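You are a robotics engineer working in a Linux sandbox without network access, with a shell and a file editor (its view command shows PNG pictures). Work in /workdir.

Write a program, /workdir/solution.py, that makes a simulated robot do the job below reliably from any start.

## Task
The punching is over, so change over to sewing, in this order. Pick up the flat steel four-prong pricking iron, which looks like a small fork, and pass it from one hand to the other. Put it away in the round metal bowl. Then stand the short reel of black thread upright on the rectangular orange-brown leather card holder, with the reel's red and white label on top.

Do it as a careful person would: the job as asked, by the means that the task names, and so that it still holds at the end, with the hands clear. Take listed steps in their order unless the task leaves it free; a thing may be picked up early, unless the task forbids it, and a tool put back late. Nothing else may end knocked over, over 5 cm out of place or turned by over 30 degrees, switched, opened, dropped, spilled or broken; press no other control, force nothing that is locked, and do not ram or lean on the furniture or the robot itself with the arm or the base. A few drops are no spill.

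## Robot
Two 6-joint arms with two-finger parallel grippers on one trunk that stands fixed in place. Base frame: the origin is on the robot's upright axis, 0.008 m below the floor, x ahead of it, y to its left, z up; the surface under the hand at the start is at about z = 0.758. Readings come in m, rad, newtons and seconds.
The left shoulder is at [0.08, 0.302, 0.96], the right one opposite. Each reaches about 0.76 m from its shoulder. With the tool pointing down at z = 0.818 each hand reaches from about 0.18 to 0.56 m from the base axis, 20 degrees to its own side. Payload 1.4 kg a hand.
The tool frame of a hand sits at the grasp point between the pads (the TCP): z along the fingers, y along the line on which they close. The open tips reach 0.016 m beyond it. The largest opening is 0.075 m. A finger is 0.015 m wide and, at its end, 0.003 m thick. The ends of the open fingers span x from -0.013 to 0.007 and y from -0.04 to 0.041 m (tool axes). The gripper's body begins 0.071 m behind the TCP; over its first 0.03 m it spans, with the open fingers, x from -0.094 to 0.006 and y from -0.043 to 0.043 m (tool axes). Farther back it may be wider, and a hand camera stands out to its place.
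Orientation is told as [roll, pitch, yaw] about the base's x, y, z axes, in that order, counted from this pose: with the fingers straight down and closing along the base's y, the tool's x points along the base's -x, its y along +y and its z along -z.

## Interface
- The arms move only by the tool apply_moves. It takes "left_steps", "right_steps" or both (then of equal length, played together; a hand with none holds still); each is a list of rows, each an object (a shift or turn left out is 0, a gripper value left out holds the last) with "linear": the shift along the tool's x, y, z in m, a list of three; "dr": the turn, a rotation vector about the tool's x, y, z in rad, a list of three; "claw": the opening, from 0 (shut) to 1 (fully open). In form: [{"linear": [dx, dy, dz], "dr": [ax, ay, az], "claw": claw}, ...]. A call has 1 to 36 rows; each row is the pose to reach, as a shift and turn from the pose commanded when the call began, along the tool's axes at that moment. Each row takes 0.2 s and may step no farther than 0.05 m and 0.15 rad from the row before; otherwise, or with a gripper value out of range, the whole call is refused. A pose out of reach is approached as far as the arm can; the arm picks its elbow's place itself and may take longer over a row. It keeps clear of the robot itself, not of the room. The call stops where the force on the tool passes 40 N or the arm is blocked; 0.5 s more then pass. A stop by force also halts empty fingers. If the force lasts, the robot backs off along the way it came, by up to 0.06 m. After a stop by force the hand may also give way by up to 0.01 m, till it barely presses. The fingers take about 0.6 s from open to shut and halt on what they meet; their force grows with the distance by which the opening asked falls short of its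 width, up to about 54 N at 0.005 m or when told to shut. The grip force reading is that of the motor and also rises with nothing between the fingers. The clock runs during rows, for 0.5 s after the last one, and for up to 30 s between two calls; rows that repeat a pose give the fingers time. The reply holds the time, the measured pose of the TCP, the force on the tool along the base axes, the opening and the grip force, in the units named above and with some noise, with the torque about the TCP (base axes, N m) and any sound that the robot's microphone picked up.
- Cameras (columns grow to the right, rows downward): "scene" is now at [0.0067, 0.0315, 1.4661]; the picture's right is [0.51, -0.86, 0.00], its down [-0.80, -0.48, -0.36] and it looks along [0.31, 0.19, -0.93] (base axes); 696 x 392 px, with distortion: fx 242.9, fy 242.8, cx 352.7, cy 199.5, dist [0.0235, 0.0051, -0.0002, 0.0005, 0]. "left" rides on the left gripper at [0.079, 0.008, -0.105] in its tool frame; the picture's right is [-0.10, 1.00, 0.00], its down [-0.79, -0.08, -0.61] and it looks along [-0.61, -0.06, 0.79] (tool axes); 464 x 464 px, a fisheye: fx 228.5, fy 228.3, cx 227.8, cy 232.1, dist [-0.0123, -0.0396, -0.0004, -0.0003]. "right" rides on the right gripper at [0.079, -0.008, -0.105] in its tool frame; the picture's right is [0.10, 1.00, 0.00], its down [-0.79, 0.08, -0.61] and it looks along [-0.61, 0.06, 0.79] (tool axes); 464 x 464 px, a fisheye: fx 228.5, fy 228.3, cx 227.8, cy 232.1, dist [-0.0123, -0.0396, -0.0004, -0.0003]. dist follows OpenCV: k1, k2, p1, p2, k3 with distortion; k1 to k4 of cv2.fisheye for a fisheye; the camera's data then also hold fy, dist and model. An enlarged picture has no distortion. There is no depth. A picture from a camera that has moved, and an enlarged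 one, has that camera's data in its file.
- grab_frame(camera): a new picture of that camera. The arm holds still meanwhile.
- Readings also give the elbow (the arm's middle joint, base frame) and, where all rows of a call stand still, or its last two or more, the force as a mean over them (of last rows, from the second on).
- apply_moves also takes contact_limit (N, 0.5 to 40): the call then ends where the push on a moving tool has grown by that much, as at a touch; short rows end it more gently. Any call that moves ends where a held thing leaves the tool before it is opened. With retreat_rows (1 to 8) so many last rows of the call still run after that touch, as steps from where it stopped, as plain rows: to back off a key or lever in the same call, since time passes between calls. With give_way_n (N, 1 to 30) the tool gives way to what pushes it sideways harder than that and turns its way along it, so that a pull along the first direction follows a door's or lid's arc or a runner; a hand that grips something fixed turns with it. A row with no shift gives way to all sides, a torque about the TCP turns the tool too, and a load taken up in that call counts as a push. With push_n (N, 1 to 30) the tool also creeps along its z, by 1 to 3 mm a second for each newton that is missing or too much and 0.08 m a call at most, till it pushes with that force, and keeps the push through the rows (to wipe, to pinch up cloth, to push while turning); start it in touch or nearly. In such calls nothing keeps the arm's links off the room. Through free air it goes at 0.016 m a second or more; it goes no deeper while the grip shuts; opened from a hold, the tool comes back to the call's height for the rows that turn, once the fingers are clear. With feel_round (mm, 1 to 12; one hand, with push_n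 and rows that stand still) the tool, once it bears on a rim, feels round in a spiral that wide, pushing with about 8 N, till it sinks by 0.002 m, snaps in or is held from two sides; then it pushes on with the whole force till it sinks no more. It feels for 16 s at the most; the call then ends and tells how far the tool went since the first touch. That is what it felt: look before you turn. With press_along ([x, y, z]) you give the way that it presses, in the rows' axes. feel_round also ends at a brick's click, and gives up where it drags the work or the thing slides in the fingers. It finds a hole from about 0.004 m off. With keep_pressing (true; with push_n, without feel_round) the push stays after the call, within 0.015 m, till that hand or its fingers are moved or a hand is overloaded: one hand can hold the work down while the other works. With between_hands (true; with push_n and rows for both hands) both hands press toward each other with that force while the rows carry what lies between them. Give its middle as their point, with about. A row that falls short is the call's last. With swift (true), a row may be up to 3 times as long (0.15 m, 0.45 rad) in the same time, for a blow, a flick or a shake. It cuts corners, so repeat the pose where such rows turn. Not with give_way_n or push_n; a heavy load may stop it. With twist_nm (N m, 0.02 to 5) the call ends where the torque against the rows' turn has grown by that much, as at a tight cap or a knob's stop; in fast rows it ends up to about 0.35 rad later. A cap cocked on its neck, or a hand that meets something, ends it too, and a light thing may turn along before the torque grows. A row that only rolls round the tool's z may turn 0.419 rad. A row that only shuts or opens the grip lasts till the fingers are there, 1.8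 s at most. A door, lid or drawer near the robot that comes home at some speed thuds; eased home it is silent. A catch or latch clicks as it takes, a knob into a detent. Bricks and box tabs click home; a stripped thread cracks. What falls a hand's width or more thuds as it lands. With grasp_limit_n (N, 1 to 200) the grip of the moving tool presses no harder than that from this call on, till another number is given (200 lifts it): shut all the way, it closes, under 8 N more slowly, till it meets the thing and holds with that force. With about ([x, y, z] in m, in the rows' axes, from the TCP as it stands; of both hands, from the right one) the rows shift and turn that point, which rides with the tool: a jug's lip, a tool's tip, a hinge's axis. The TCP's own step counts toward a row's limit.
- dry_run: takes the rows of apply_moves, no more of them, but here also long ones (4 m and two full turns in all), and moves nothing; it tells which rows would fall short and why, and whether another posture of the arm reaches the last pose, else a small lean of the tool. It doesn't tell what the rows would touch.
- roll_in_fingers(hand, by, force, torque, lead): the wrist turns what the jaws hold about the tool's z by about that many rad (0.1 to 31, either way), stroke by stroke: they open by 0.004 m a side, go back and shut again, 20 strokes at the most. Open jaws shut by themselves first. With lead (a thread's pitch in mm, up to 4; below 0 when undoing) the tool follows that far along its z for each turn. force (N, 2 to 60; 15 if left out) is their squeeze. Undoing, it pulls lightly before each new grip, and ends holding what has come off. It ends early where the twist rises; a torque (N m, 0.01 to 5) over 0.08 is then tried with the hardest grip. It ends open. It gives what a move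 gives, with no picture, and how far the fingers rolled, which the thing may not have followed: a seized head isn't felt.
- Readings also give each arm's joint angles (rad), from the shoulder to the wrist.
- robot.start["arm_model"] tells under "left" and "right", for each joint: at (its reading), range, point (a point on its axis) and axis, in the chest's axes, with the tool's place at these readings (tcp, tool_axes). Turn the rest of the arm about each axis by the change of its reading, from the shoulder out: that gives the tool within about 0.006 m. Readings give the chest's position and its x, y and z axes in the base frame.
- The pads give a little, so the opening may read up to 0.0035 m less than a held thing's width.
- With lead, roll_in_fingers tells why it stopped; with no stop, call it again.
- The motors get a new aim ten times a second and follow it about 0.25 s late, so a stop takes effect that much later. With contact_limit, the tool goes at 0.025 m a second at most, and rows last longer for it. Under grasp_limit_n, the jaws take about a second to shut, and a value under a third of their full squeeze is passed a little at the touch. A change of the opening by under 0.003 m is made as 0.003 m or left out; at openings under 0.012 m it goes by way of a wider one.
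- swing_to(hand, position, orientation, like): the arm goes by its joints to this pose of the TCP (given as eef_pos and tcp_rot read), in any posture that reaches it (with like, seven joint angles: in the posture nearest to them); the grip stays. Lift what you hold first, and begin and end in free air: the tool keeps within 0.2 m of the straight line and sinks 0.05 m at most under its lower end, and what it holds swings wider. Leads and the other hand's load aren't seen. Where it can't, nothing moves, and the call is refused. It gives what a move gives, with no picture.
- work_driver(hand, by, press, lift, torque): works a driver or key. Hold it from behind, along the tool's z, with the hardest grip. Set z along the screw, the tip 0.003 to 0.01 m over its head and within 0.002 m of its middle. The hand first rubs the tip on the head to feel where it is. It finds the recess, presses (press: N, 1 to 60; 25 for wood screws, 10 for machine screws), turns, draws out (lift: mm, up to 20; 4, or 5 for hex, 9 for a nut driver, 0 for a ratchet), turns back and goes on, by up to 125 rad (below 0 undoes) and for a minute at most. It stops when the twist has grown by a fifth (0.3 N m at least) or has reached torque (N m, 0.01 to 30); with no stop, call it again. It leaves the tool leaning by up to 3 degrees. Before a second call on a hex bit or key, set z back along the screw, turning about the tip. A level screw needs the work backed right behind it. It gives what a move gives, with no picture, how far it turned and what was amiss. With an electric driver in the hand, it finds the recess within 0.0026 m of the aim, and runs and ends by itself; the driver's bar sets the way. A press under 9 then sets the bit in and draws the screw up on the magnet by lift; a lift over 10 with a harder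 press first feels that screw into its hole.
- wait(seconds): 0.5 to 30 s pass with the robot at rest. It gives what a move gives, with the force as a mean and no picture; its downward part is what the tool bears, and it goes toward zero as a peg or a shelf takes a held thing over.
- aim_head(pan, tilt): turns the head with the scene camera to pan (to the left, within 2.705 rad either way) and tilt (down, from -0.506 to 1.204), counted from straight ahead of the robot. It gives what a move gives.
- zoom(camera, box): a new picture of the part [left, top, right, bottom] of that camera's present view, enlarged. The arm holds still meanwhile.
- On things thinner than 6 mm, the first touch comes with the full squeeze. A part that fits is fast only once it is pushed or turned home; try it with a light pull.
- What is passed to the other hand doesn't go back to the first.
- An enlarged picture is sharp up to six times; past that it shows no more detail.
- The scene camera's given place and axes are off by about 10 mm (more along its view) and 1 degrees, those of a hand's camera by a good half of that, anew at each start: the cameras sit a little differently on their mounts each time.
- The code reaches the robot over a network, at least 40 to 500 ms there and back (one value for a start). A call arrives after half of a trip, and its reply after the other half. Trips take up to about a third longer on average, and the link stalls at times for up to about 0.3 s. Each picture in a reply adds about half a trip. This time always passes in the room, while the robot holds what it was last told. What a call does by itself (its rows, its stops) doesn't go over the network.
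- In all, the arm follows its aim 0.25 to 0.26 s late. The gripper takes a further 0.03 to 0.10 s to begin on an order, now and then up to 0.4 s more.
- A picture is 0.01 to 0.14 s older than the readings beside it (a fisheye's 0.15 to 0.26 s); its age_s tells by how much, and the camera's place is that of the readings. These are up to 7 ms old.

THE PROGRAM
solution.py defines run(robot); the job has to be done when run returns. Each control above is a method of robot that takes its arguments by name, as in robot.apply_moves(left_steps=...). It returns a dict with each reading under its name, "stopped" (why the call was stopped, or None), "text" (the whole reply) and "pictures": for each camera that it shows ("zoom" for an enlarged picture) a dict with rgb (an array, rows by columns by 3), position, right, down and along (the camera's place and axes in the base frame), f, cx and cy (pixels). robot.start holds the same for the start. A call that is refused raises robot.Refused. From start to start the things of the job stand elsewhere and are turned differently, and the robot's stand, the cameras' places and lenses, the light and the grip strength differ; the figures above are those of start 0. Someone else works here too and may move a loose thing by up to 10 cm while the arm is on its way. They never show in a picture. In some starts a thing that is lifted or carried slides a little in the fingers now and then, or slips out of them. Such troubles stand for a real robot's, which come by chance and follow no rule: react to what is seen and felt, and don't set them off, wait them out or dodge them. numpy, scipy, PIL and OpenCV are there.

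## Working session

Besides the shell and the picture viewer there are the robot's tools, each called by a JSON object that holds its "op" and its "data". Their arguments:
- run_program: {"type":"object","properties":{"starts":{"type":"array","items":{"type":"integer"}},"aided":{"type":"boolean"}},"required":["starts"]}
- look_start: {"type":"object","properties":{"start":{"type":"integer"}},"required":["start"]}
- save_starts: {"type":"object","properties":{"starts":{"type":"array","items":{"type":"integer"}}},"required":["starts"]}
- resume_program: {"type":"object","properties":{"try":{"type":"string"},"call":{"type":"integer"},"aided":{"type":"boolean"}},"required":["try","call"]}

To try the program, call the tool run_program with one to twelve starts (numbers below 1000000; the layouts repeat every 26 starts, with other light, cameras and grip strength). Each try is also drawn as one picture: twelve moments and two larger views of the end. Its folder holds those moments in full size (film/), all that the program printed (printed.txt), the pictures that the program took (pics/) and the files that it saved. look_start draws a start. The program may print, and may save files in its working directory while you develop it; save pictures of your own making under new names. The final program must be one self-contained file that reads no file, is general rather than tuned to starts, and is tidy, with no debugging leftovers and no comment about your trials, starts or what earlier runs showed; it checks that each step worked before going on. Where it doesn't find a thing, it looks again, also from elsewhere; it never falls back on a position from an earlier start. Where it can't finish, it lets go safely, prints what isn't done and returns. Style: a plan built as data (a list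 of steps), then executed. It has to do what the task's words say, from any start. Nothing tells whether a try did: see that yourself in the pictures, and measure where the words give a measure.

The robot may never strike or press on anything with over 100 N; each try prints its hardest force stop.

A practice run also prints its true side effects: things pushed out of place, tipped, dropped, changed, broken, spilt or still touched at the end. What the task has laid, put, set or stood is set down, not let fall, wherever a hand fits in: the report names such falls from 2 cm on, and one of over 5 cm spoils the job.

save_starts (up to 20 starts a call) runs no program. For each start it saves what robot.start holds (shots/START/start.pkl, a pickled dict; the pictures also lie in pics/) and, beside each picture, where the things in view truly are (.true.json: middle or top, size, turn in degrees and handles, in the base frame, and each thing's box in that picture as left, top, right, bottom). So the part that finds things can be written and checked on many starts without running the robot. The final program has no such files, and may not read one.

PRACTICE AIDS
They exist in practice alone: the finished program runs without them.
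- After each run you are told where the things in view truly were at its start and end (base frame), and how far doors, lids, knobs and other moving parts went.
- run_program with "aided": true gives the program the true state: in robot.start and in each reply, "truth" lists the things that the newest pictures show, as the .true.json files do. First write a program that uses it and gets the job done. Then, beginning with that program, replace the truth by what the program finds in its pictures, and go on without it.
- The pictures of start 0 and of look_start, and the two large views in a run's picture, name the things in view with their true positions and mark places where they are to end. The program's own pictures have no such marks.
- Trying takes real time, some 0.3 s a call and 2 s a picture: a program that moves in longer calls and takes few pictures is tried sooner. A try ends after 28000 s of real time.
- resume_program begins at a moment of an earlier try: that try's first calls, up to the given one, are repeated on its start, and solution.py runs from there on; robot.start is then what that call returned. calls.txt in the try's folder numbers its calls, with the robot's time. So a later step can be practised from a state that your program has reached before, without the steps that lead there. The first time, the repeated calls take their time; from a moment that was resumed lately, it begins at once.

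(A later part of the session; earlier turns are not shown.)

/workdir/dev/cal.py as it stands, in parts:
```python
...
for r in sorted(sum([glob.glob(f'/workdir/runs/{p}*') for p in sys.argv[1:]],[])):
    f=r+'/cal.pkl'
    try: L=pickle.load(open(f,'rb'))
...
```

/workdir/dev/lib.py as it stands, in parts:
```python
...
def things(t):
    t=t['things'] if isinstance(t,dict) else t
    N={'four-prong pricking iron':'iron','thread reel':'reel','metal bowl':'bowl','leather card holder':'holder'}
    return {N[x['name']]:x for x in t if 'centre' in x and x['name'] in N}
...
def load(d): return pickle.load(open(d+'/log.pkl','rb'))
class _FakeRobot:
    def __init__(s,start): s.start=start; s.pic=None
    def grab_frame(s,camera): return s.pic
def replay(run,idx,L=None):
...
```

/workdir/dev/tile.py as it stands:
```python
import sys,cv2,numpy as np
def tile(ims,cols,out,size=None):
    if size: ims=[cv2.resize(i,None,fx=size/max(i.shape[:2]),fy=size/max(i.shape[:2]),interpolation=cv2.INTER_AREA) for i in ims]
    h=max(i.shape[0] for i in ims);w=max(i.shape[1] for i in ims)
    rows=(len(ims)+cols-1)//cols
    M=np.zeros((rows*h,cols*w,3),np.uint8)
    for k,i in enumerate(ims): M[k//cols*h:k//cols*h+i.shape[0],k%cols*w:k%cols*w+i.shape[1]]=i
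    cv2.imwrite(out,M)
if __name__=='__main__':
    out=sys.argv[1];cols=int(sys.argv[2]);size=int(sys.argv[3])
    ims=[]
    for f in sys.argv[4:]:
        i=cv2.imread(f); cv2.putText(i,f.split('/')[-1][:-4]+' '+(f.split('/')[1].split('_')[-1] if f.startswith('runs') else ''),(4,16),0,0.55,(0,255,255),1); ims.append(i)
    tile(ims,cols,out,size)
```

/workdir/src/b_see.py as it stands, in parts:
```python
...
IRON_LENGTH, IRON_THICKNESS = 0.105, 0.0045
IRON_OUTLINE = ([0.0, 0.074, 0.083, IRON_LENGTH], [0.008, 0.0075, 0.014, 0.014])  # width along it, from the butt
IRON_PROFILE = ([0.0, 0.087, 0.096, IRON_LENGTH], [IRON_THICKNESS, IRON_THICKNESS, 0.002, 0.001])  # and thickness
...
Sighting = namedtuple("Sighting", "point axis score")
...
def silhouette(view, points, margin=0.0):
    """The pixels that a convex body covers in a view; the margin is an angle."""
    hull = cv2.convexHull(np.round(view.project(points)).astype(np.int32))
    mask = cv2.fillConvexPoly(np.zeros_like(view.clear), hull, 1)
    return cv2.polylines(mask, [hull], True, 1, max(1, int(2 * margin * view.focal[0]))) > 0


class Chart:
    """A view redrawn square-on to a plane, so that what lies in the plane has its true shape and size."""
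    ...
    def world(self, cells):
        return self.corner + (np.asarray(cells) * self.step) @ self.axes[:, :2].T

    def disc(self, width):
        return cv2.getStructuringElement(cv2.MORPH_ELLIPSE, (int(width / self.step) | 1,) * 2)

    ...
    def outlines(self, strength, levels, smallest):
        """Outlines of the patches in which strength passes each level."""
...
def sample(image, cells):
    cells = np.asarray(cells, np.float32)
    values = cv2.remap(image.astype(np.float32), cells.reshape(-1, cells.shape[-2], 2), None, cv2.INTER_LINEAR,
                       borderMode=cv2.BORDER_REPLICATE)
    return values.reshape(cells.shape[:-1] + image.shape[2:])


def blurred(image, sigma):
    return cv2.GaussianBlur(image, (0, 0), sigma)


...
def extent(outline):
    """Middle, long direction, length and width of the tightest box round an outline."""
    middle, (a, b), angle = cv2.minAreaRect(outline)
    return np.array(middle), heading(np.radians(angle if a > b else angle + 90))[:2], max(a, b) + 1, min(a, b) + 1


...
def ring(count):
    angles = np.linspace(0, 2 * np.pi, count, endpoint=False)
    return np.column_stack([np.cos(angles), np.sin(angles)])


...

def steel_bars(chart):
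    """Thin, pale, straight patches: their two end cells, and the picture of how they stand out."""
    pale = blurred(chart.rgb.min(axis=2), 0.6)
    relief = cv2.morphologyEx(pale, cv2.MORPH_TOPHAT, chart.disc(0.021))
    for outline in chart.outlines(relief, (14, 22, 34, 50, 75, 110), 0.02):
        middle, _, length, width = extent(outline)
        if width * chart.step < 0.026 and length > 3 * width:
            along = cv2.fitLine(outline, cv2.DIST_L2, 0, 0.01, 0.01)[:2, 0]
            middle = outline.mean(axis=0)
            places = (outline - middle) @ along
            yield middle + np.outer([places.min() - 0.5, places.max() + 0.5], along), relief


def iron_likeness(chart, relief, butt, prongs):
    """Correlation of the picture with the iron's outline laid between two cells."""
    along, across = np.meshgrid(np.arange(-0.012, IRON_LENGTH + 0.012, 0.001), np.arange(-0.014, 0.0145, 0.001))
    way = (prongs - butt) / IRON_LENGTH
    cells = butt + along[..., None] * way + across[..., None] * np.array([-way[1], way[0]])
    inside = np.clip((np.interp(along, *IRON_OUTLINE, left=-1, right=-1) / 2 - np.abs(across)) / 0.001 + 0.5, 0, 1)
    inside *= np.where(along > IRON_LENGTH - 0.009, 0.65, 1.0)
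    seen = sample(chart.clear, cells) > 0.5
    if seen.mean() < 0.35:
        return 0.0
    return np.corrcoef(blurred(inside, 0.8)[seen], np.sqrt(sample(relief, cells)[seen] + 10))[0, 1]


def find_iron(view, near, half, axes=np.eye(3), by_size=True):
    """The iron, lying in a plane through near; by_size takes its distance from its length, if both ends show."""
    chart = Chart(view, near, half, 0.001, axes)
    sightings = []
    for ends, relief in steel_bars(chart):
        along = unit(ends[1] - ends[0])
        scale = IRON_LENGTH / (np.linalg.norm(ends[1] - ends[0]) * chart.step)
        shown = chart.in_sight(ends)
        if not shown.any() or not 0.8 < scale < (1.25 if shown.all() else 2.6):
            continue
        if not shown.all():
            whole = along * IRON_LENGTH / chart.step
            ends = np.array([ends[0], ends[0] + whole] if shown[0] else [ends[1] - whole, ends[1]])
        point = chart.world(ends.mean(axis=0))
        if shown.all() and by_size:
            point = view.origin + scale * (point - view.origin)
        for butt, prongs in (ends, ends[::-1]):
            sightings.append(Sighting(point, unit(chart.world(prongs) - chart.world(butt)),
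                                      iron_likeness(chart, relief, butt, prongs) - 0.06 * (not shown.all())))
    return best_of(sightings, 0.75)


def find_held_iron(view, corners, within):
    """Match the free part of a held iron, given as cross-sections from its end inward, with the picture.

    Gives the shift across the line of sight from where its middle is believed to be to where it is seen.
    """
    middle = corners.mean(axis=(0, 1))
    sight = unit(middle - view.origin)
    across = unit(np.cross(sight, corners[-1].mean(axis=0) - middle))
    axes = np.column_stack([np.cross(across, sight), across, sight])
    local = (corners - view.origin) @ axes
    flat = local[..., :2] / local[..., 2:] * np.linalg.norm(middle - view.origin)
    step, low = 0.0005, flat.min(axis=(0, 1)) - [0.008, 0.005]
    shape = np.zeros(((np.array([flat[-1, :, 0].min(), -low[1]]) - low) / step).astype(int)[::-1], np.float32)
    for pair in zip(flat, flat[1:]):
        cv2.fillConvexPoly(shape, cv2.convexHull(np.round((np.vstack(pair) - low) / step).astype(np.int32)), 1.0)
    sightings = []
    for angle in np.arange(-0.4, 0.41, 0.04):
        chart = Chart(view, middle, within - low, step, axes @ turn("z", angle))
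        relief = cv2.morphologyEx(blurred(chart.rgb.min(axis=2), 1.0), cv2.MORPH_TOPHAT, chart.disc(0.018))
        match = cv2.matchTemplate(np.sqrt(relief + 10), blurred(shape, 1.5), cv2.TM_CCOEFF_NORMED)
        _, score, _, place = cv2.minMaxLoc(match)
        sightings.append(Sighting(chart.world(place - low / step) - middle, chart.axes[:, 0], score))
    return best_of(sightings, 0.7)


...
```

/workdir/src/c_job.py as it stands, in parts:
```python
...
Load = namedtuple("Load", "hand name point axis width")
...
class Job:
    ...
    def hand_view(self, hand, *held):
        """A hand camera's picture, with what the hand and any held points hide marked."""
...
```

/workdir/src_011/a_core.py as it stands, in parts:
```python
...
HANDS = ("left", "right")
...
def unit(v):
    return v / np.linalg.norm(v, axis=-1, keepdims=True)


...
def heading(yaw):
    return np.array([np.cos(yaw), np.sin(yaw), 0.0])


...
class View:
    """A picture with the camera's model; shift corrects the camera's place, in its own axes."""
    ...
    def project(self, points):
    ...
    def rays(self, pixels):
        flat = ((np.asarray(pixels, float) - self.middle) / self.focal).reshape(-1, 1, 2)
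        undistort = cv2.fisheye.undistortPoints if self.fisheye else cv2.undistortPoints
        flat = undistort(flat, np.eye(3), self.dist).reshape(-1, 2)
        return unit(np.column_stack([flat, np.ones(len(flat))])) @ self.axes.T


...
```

View /workdir/dev/v.png

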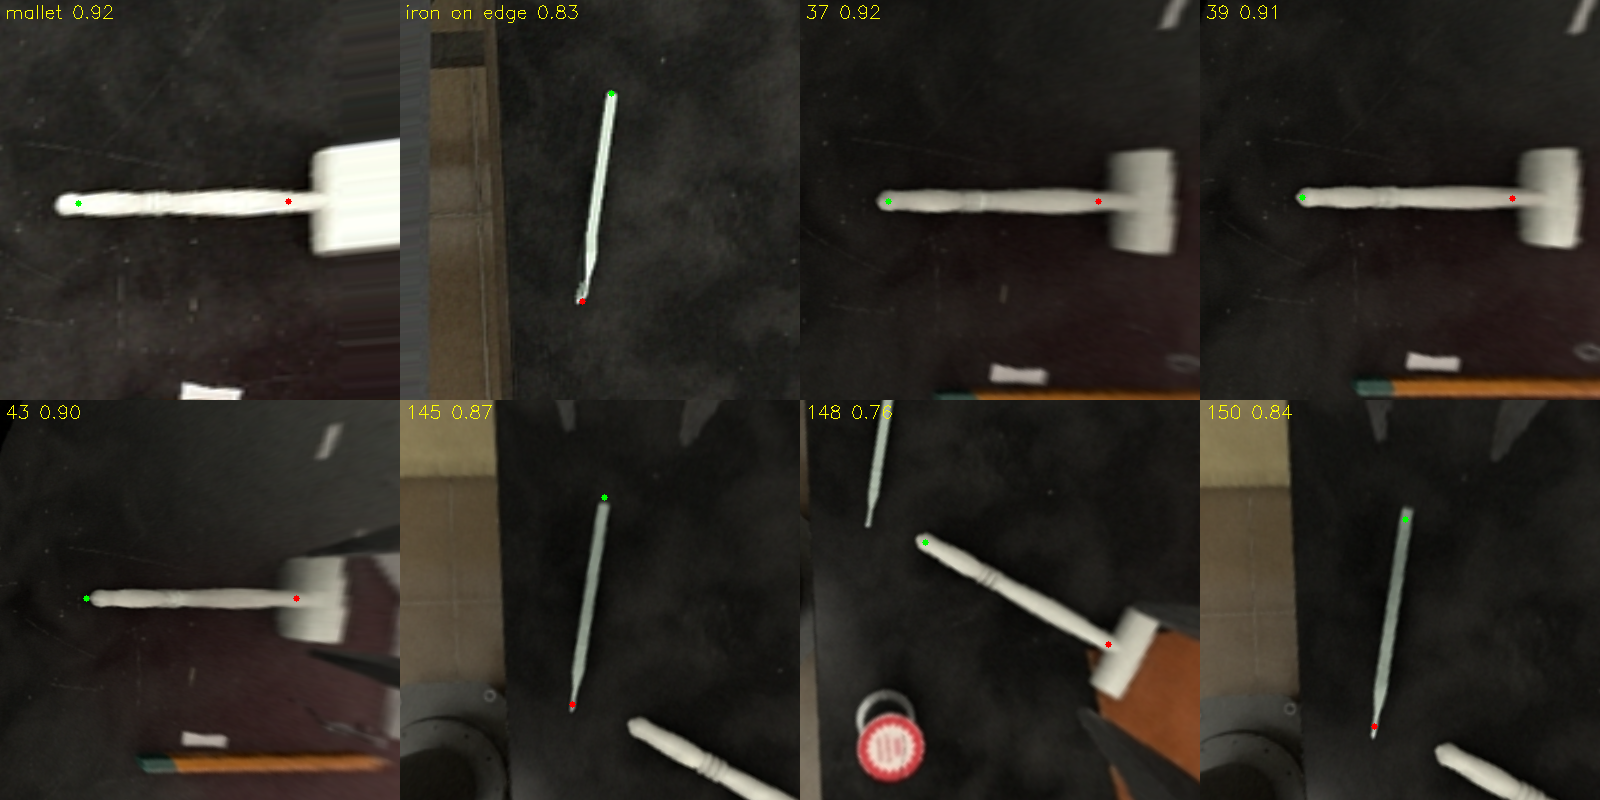

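```bash
cd /workdir && python3 - <<'E'
p='src/b_see.py'; s=open(p).read()
i=s.index('def steel_bars'); k=s.index('def find_held_iron')
s=s[:i]+'''def steel_bars(chart):
    """Thin, pale, straight patches: their two end cells, and the picture of how they stand out.

    A patch that runs on into something pale is the handle of another tool, and is left out.
    """
    pale = blurred(chart.rgb.min(axis=2), 0.6)
    relief = cv2.morphologyEx(pale, cv2.MORPH_TOPHAT, chart.disc(0.021))
    for outline in chart.outlines(relief, (14, 22, 34, 50, 75, 110), 0.02):
        middle, _, length, width = extent(outline)
        if width * chart.step < 0.026 and length > 3 * width:
            along = cv2.fitLine(outline, cv2.DIST_L2, 0, 0.01, 0.01)[:2, 0]
            middle = outline.mean(axis=0)
            places = (outline - middle) @ along
            ends = middle + np.outer([places.min() - 0.5, places.max() + 0.5], along)
            beyond = ends[:, None] + np.outer([-1, 1], np.linspace(0.003, 0.018, 6) / chart.step)[..., None] * along
            level = np.median(sample(pale - 0.6 * relief, np.linspace(*ends, 20)))
            if not ((sample(pale, beyond) > level) & (sample(chart.clear, beyond) > 0.5)).all(axis=1).any():
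                yield ends, relief


def iron_likeness(chart, relief, butt, prongs):
    """Correlation of the picture with the iron, flat or on its edge, laid between two cells.

    What looks more like a plain round stick is marked down.
    """
    along, across = np.meshgrid(np.arange(-0.012, IRON_LENGTH + 0.012, 0.001), np.arange(-0.014, 0.0145, 0.001))
    way = (prongs - butt) / IRON_LENGTH
    sideways = np.array([-way[1], way[0]])
    cells = butt + along[..., None] * way + across[..., None] * sideways
    seen = sample(chart.clear, cells) > 0.5
    if seen.mean() < 0.35:
        return 0.0
    sight = (chart.world((butt + prongs) / 2) - chart.view.origin) @ chart.axes
    slant = abs(unit(sideways) @ sight[:2] / sight[2])
    wide, thick = np.interp(along, *IRON_OUTLINE), np.interp(along, *IRON_PROFILE)
    solid = 1.0 * (np.abs(along - IRON_LENGTH / 2) < IRON_LENGTH / 2)
    pronged = solid * np.where(along > IRON_LENGTH - 0.009, 0.65, 1.0)

    def match(width, shade):
        inside = shade * np.clip((width / 2 - np.abs(across)) / 0.001 + 0.5, 0, 1)
        return np.corrcoef(blurred(inside, 0.8)[seen], np.sqrt(sample(relief, cells)[seen] + 10))[0, 1]

    best = max(match(wide + 0.5 * slant * thick, pronged), match(thick + slant * wide, pronged))
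    return best - 4 * max(match(0.011 * np.hypot(1, slant), solid) - best, 0)


'''+s[s.index('def find_iron'):]
open(p,'w').write(s)
E
cat > dev/cache.py <<'E'
# collects scene zooms and iron glances of runs into dev/cache/*.pkl
exec(open('/workdir/dev/lib.py').read())
import os,re
os.makedirs('/workdir/dev/cache',exist_ok=True)
for r in sorted(sum([glob.glob(f'/workdir/runs/{p}*') for p in sys.argv[1:]],[])):
    f='/workdir/dev/cache/'+r.split('/')[-1]+'.pkl'
    if os.path.exists(f): continue
    L=load(r); E={i:(h,s) for i,h,s in pickle.load(open(r+'/ev.pkl','rb'))}; T={}; out=[]; n=0
    G={int(m[0]):m[1] for m in re.findall(r'\[(\d+)\] glance \w+ (\w+)',open(r+'/trace.txt').read())}
    for i,(nm,k,o) in enumerate(L[:330]):
        if o.get('pictures') and o.get('truth'): T.update(things(o['truth']))
        if nm=='zoom' and k['camera']=='scene': out.append(('scene',i,o['pictures']['zoom'],dict(T),None))
        elif i in G and i in E: out.append((G[i],i,o,dict(T),E[i]))
    pickle.dump((L[0][2],out),open(f,'wb'))
E
python3 dev/cache.py 010 011 012 013; nproc
cat > dev/irontest.py <<'E'
exec(open('/workdir/dev/lib.py').read())
from multiprocessing import Pool
def job_of(start,o,e):
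    h,s=e; r=_FakeRobot(start); r.pic=o; j=Job(r)
    j.table=s['table']; j.things={n:Sighting(*v) for n,v in s['things'].items()}; j.load=Load(*s['load']) if s['load'] else None
    j.rig.camera_shift=s['shift']; j.rig.reading=s['reading']; return j,h
def one(f):
    start,items=pickle.load(open(f,'rb')); out=[]; nz=0
    for kind,i,o,T,e in items:
        if 'iron' not in T or 'bowl' not in T: continue
        I=T['iron']; table=T['bowl']['foot_top_z'][0]; c=np.array(I['centre']); ax=-heading(np.radians(I['yaw']))
        ontable=c[2]<table+.012
        if kind=='scene':
            v=View(o); nz+=1
            if not ontable and nz>4: continue
            r=v.rays([np.array(v.rgb.shape[1::-1])/2])[0]; m=v.origin+r*(table-v.origin[2])/r[2]; near=np.array([.47,-.15 if m[1]<0 else .2,table+.0045]); half=.29
        elif kind=='iron':
            j,h=job_of(start,o,e); v=j.hand_view(h); near=j.things['iron'].point; half=.2
        else: continue
        px=v.project(c+np.outer([-.06,.06],ax)); inview=ontable and (np.abs(c-near)[:2]<half-.06).all() and (px>0).all() and (px<v.rgb.shape[1::-1]).all()
        if inview:
            s=find_iron(v,near,half); ok=s is not None and np.linalg.norm((s.point-c)[:2])<.05
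            out.append(('true',kind,f[-15:-4],i,round(float(s.score),2) if s else 0,ok,ok and s.axis@ax>.9,I['tilt']))
        v.clear[silhouette(v,c+.09*np.c_[ring(12),np.zeros(12)])]=0
        s=find_iron(v,near,half)
        if s: out.append(('false',kind,f[-15:-4],i,round(float(s.score),2),(s.point*1e3).round().tolist()))
    return out
if __name__=='__main__':
    R=sum(Pool().map(one,sorted(glob.glob('/workdir/dev/cache/*.pkl'))),[])
    for kind in('scene','iron'):
        t=[r for r in R if r[:2]==('true',kind)]; print(kind,len(t),np.percentile([r[4] for r in t],[0,2,10,50])*100)
        print(*[r[2:] for r in t if not r[6] or r[4]<.86][:25],sep='\n')
        fl=sorted([r[2:] for r in R if r[:2]==('false',kind)],key=lambda r:-r[2]); print('false',len(fl),*fl[:14],sep='\n')
E
python3 dev/irontest.py 2>&1 | sed 's/np.True_/T/g; s/np.False_/F/g'
```

```text
2
scene 94 [ 0.  0. 95. 98.]
('013_start52', 37, 0.85, T, T, 0)
('013_start56', 89, 0, False, False, 178)
('013_start56', 108, 0, False, False, 178)
('013_start56', 127, 0, False, False, 178)
('013_start56', 148, 0, False, False, 178)
('013_start56', 167, 0, False, False, 178)
('013_start56', 186, 0, False, False, 178)
('013_start56', 205, 0, False, False, 178)
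('013_start56', 226, 0, False, False, 178)
false
11
('013_start50', 33, 0.93, [546.0, -180.0, 901.0])
('013_start50', 83, 0.93, [546.0, -180.0, 901.0])
('013_start50', 106, 0.93, [546.0, -180.0, 901.0])
('011_start24', 66, 0.92, [547.0, -174.0, 893.0])
('013_start56', 107, 0.87, [538.0, -108.0, 892.0])
('013_start50', 59, 0.85, [552.0, -182.0, 892.0])
('013_start56', 166, 0.84, [549.0, -110.0, 878.0])
('013_start56', 185, 0.84, [554.0, -111.0, 872.0])
('013_start56', 204, 0.84, [554.0, -111.0, 872.0])
('/010_start5', 64, 0.83, [553.0, -173.0, 884.0])
('013_start56', 126, 0.81, [560.0, -112.0, 865.0])
iron 203 [ 0.   3.4 92.  97. ]
('013_start49', 18, 0, False, False, 0)
('013_start49', 47, 0, False, False, 0)
('013_start56', 208, 0.85, T, T, 178)
('013_start59', 38, 0, False, False, 0)
('013_start59', 65, 0, False, False, 0)
('013_start66', 42, 0, False, False, 0)
false
3
('013_start55', 94, 0.8, [657.0, -240.0, 749.0])
('010_start11', 12, 0.77, [666.0, -251.0, 759.0])
('011_start13', 19, 0.77, [265.0, -262.0, 748.0])
```

```bash
cd /workdir && cat > dev/ironview.py <<'E'
exec(open('/workdir/dev/irontest.py').read().split("def one")[0])
ims=[]
for a in sys.argv[1:]:
    r,i,*xy=a.split(':'); start,items=pickle.load(open(f'/workdir/dev/cache/{r}.pkl','rb'))
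    kind,i,o,T,e=[x for x in items if x[1]==int(i)][0]; c=np.array(T['iron']['centre'])
    if xy: c=np.array([float(xy[0]),float(xy[1]),T['bowl']['foot_top_z'][0]+.0045])
    if kind=='scene': v=View(o)
    else: j,h=job_of(start,o,e); v=j.hand_view(h)
    ch=Chart(v,c,.11,.00065); im=ch.rgb[...,::-1].astype(np.uint8).copy(); im[ch.clear==0,0]=120
    s=find_iron(v,c,.11,by_size=False)
    if s:
        for e,col in((-.5,(0,255,0)),(.5,(0,0,255))):
            p=((s.point+e*IRON_LENGTH*s.axis-ch.corner)[:2]/ch.step).astype(int); cv2.circle(im,tuple(map(int,p)),3,col,-1)
    cv2.putText(im,a[4:16]+(' %.2f'%s.score if s else ' none'),(5,18),0,.6,(0,255,255)); ims.append(im)
tile(ims,5,'/workdir/dev/v.png')
E
python3 dev/ironview.py 013_start56:89 013_start50:33:.68:-.22 013_start56:107:.68:-.15 013_start49:18 013_start49:47 013_start59:38 013_start59:65 013_start66:42 013_start52:37 013_start55:94:.68:-.24
```

```text
(no output)
```

View /workdir/dev/v.png

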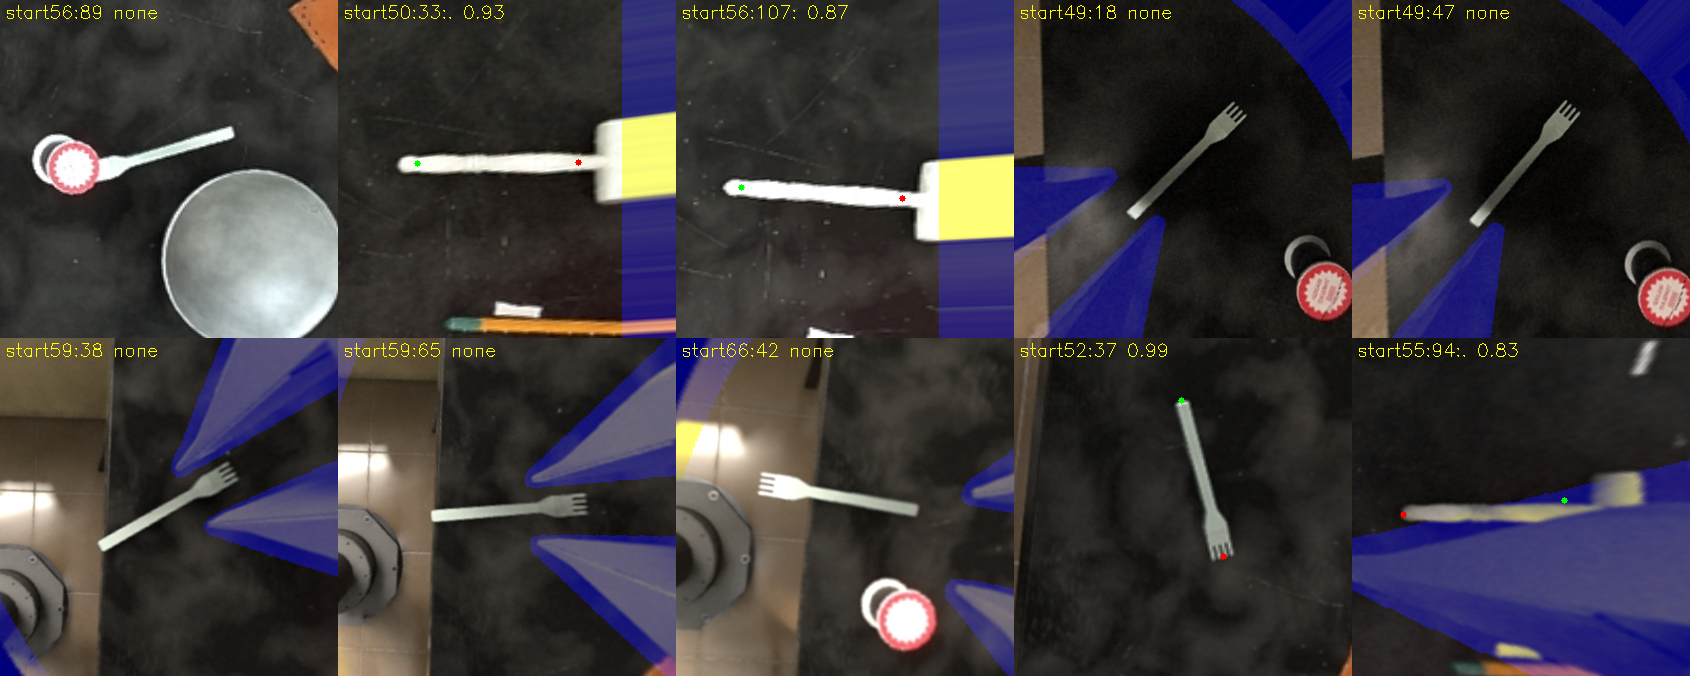

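```bash
cd /workdir && cat > dev/over.py <<'E'
exec(open('/workdir/dev/lib.py').read())
out={}
for r in sorted(glob.glob('/workdir/runs/01[0-3]*')):
    L=pickle.load(open(r+'/cal.pkl','rb'))
    for n,k,o in L:
        if n=='grab_frame' and k['camera']=='scene': out[r.split('start')[1]]=(o['pictures']['scene'],things(o['truth']),L[0][2]); break
pickle.dump(out,open('/workdir/dev/over.pkl','wb')); print(len(out))
ims=[]
for s in list(out)[::2][:21]:
    p,T,_=out[s]; v=View(p); ch=Chart(v,np.array([.45,0,T['bowl']['foot_top_z'][0]]),(.36,.5),.003)
    im=(255*(ch.rgb[...,::-1]/255)**.8).astype(np.uint8).copy(); cv2.putText(im,s,(200,320),0,.5,(0,255,255)); x=int((.33-.09)/.003); cv2.line(im,(x,0),(x,30),(0,0,255)); ims.append(im)
tile(ims,7,'/workdir/dev/v.png')
E
python3 dev/over.py
```

```text
44Traceback (most recent call last):
  File "/workdir/dev/over.py", line 10, in <module>
    p,T,_=out[s]; v=View(p); ch=Chart(v,np.array([.45,0,T['bowl']['foot_top_z'][0]]),(.36,.5),.003)
                                                        ~^^^^^^^^
KeyError: 'bowl'
```

View /workdir/dev/v.png

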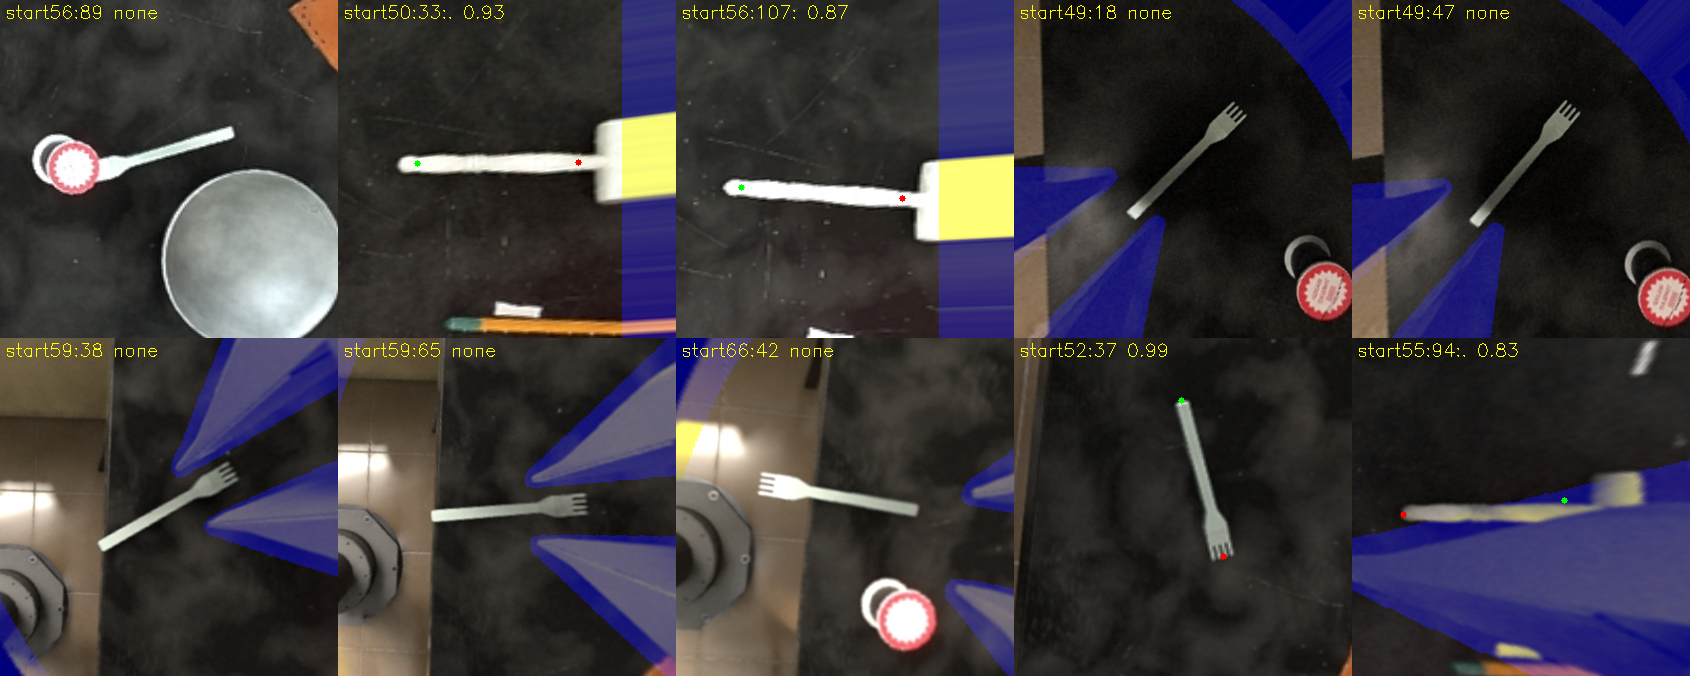

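```bash
cd /workdir && sed -i "s/T\['bowl'\]\['foot_top_z'\]\[0\]/.752/" dev/over.py && python3 dev/over.py
```

```text
44
```

View /workdir/dev/v.png

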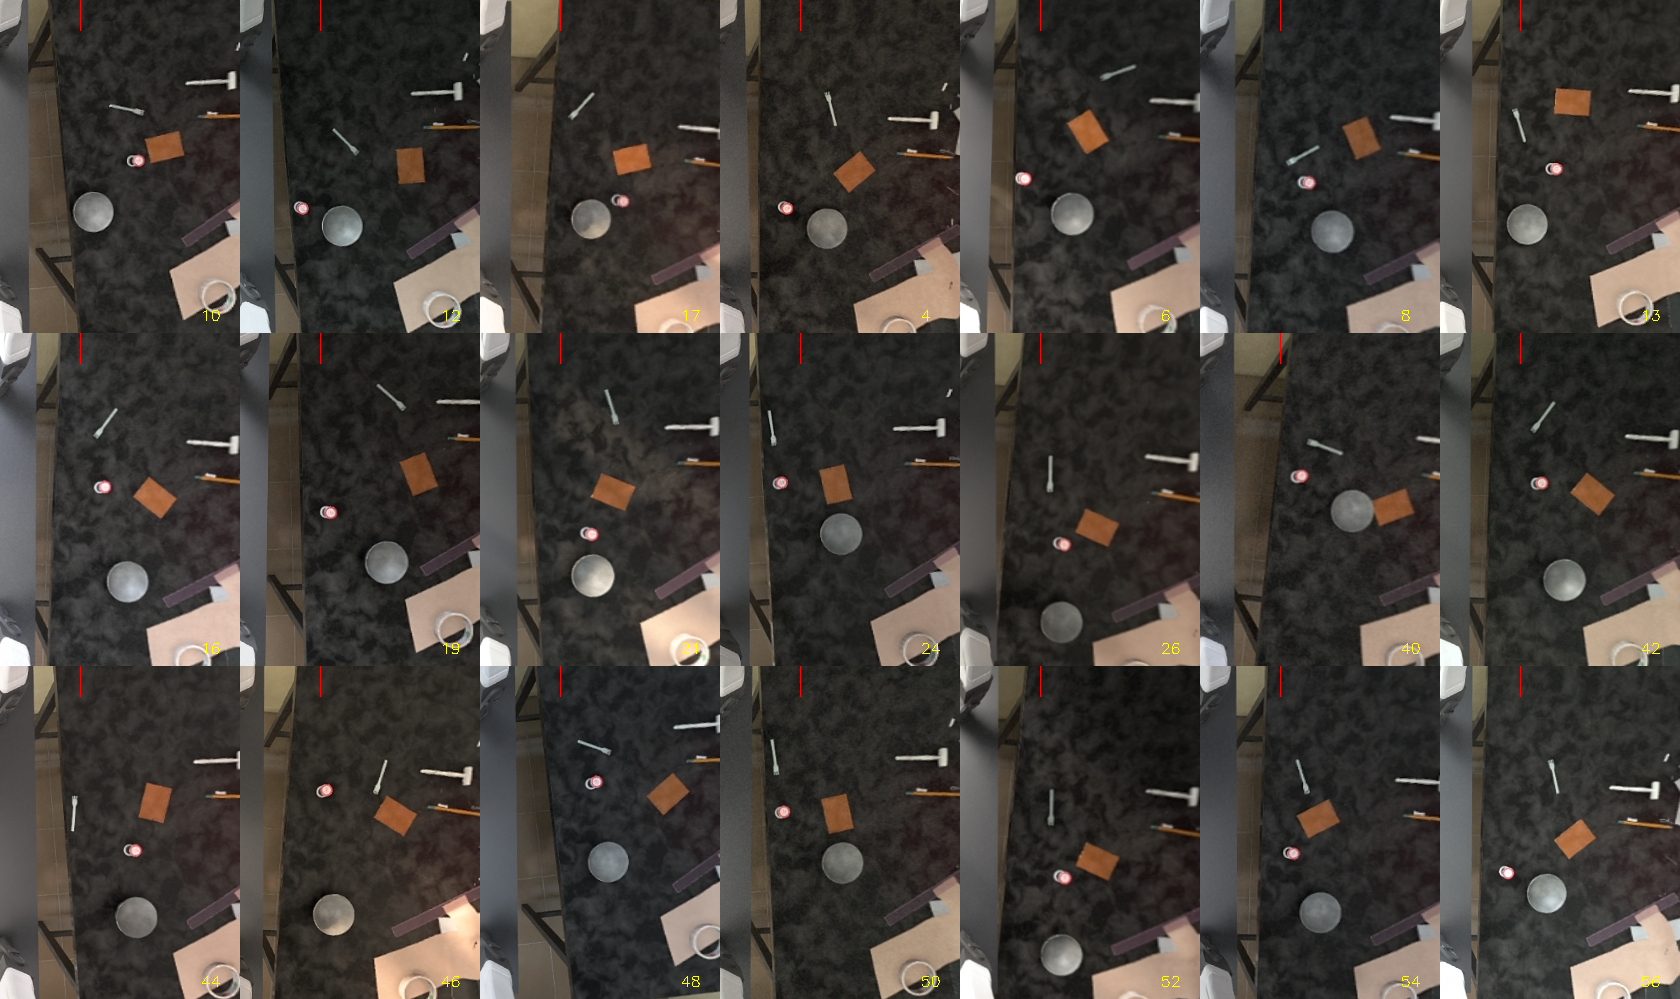

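```bash
cd /workdir && cat > dev/x.py <<'E'
exec(open('/workdir/dev/lib.py').read())
ims=[]; keep=[]
for r in('013_start54','013_start57','013_start66'):
    L=load('/workdir/runs/'+r); T={}; n=0; sh={h:np.zeros(3) for h in HANDS}
    E={i:(h,s) for i,h,s in pickle.load(open('/workdir/runs/'+r+'/ev.pkl','rb'))}
    for i,(nm,k,o) in enumerate(L):
        if not o.get('pictures') or i==0: continue
        T.update(things(o['truth'] or []))
        if 'reel' not in T or T['reel']['tilt']<60 or (nm=='grab_frame' and k['camera']=='scene'): continue
        v=View(list(o['pictures'].values())[0]); c=np.array(T['reel']['centre']); px=v.project(c)
        if (px<30).any() or (px>np.array(v.rgb.shape[1::-1])-30).any(): continue
        if len([x for x in keep if x[0]==r])<16: keep.append((r,i,o,dict(T),E.get(i),L[0][2]))
        if n>=7 or (nm=='zoom' and n>=1): continue
        h=int(.05*v.focal[0]/np.linalg.norm(c-v.origin)); im=cv2.getRectSubPix(v.rgb[...,::-1].copy(),(2*h,2*h),tuple(map(float,px))); im=cv2.resize(im,(240,240),interpolation=cv2.INTER_CUBIC)
        cv2.putText(im,f"{r[-2:]}:{i} {k['camera']} {2*h}px",(4,14),0,.45,(0,255,255)); ims.append(im); n+=1
    print(r,T['reel'])
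pickle.dump(keep,open('/workdir/dev/lying.pkl','wb'))
tile(ims,7,'/workdir/dev/v.png')
E
python3 dev/x.py
```

```text
013_start54 {'name': 'thread reel', 'centre': [0.4, 0.042, 0.769], 'size': [0.034, 0.034, 0.03], 'yaw': 72.0, 'tilt': 90, 'foot_top_z': [0.745, 0.792]}
013_start57 {'name': 'thread reel', 'centre': [0.344, 0.032, 0.769], 'size': [0.034, 0.034, 0.03], 'yaw': 32.0, 'tilt': 90, 'foot_top_z': [0.749, 0.788]}
013_start66 {'name': 'thread reel', 'centre': [0.526, -0.072, 0.767], 'size': [0.034, 0.034, 0.03], 'yaw': 146.0, 'tilt': 90, 'foot_top_z': [0.747, 0.787]}
```

View /workdir/dev/v.png

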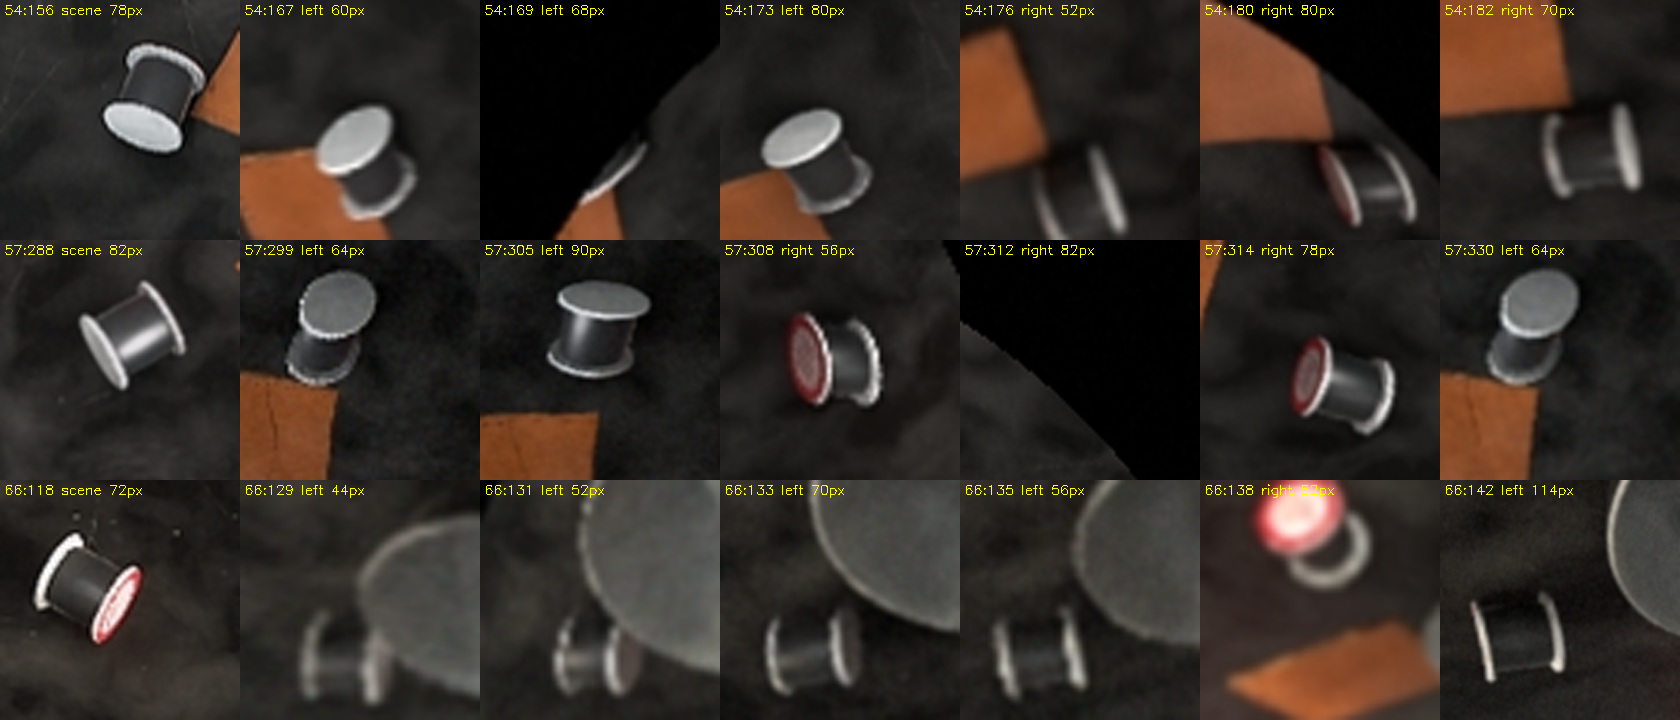

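```bash
cd /workdir && grep -h "grip .* 0.0 ->" runs/013_start50/trace.txt | tr '\n' ' '; echo; sed -n '/SETBACK/,/== pick_reel/p' runs/013_start57/trace.txt | sed 's/survey {.*TRUE/TRUE/' | cut -c1-215 | sed -n '3,62p' | grep -v "== find"
```

```text
[22] grip right 0.0 -> 0.006 59.8 [121] grip right 0.0 -> 0.0089 60.7 [189] grip right 0.0 -> 0.0036 60.2 [221] grip left 0.0 -> 0.0055 60.1 [254] grip left 0.0 -> 0.006 60.2 [297] grip left 0.0 -> 0.0317 25.8 [320] grip left 0.0 -> 0.0317 28.8 
[35] TRUE {iron: ([0.388, 0.053, 0.754], 160.0, 180), reel: ([0.29, 0.14, 0.767], -43.0, 0)}
[35] == pick_iron 55.1
[39] glance right iron (at, [380.7, 68.6, 755.1], local, [4.4, -18.4, 95.6], score, 0.92) (err, [-7.3, 15.6, -1.9])
[43] glance right iron (at, [380.5, 67.7, 757.7], local, [11.9, 0.4, 36.7], score, 0.98) (err, [-7.5, 14.7, 0.7])
[48] touch True [370.2, 73.0, 773.1] [0.2, 0.8, 4.9]
[50] grip right 0.0 -> 0.0057 57.4
[53]   held ([-2.5, 1.5, 0.7], 0.92)
[53] == pass_iron 87.0
[55] TEXT [right hand out of reach, approached as far as the arm can: row 13 (row 13: joint 4 at its end (1 is at the shoulder); short by 0.003 m and 0.087 rad)]
[56] TEXT [right hand out of reach, approached as far as the arm can: row 1 (row 1: joint 4 at its end (1 is at the shoulder); short by 0.003 m and 0.035 rad)]
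[57] TEXT [right hand out of reach, approached as far as the arm can: row 5 (row 5: joint 4 at its end (1 is at the shoulder); short by 0.003 m and 0.052 rad)]
[58] TEXT [right hand out of reach, approached as far as the arm can: row 2 (row 2: joint 4 at its end (1 is at the shoulder); short by 0.003 m and 0.052 rad)]
[59] TEXT [right hand out of reach, approached as far as the arm can: row 5 (row 5: joint 4 at its end (1 is at the shoulder); short by 0.004 m and 0.052 rad)]
[60] TEXT [right hand out of reach, approached as far as the arm can: row 3 (row 3: joint 4 at its end (1 is at the shoulder); short by 0.004 m and 0.052 rad)]
[61] TEXT [right hand out of reach, approached as far as the arm can: row 5 (row 5: joint 4 at its end (1 is at the shoulder); short by 0.003 m and 0.052 rad)]
[63] TEXT [right hand out of reach, approached as far as the arm can: row 1 (row 1: joint 4 at its end (1 is at the shoulder); short by 0.003 m and 0.017 rad)]
[68] TEXT [left hand out of reach, approached as far as the arm can: row 3 (row 3: the arm would meet the other arm; short by 0.003 m and 0.017 rad)]
[69] TEXT [left hand out of reach, approached as far as the arm can: row 2 (row 2: the arm would meet the other arm; short by 0.003 m and 0.017 rad)]
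[70]   held ([0.6, -0.2, -0.3], 0.9)
[70] load w [0.0391, 0.0057] (believe, [403.1, 33.1, 840.7], -62, -4, local, [12.3, 0.0, 13.9]) (true, iron, [0.412, 0.019, 0.837], 117.0, 173, [0.832, 0.843], 70)
[72]   held ([3.6, 24.4, -30.2], 0.89)
[73] TEXT [left hand out of reach, approached as far as the arm can: row 2 (row 2: the arm would meet the other arm; short by 0.006 m and 0.0 rad)]
[73] SETBACK something holds the left hand back
[73]   end w [0.0391, 0.0057] (believe, [403.1, 33.1, 840.7], -62, -4, local, [12.3, 0.0, 13.9]) (true, iron, [0.412, 0.019, 0.837], 117.0, 173, [0.832, 0.843], 72)
[79] == pass_iron 129.9
[85]   held ([-0.5, -0.1, -0.4], 0.91)
[85] load w [0.0403, 0.0057] (believe, [353.6, -215.8, 847.9], 166, 1, local, [12.8, 0.0, 13.9]) (true, iron, [0.351, -0.215, 0.851], -15.0, 143, [0.842, 0.859], 85)
[87]   held ([9.6, 6.0, -2.5], 0.95)
[91]   held ([3.1, 1.9, 1.8], 0.89)
[92]   fingers [-6.0, -0.0]
[95]   fingers [-3.0, -1.0]
[99]   fingers [-0.0, -0.0]
[99] offset [-3.7, 7.5, -1.7] seat [-2.5, 0.7, 2.4] giver [364.1, -227.1, 858.8]
[100] grip left 0.0 -> 0.0038 56.9
[103]   end w [0.0038, 0.0258] (believe, [357.9, -209.5, 844.1], 166, 1, local, [-28.0, 0.0, 14.6]) (true, iron, [0.351, -0.215, 0.851], -15.0, 143, [0.842, 0.859], 99)
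[103] == stow_iron 171.4
[104] STOPPED practice drop
[104] SETBACK the move was stopped (practice drop)
[111]   bar 0.05
[113]   bar 0.05
[115]   bar 0.07
[120] TRUE {iron: ([0.387, -0.212, 0.754], -33.0, 0), reel: ([0.29, 0.14, 0.767], -43.0, 0)}
[120] == pick_iron 203.3
[123] glance left iron (at, [393.7, -206.0, 742.7], local, [26.6, 1.5, 115.8], score, 0.97) (err, [6.7, 6.0, -14.3])
[127] glance left iron (at, [402.5, -209.5, 739.7], local, [2.1, 3.1, 49.6], score, 0.94) (err, [15.5, 2.5, -17.3])
[133] SETBACK something holds the left hand back
[135] TEXT ["left hand out of reach, approached as far as the arm can: row 1 (row 1: the arm cant take that pose from this posture; short by 0.0 m and 0.087 rad)"]
[143]   bar 0.05
[145]   bar 0.05
[147]   bar 0.06
[152] TRUE {iron: ([0.387, -0.212, 0.754], -33.0, 0), reel: ([0.29, 0.14, 0.767], -43.0, 0)}
[152] == pick_iron 263.5
[155] glance left iron (at, [395.8, -207.7, 743.5], local, [30.1, -0.8, 87.7], score, 0.97) (err, [8.8, 4.3, -13.5])
[158] glance left iron (at, [402.6, -209.4, 744.4], local, [-0.2, 3.1, 42.9], score, 0.94) (err, [15.6, 2.6, -12.6])
[168] touch True [390.5, -201.5, 765.1] [2.7, -3.6, 6.8]
[169] SETBACK the iron is not between the fingers
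```

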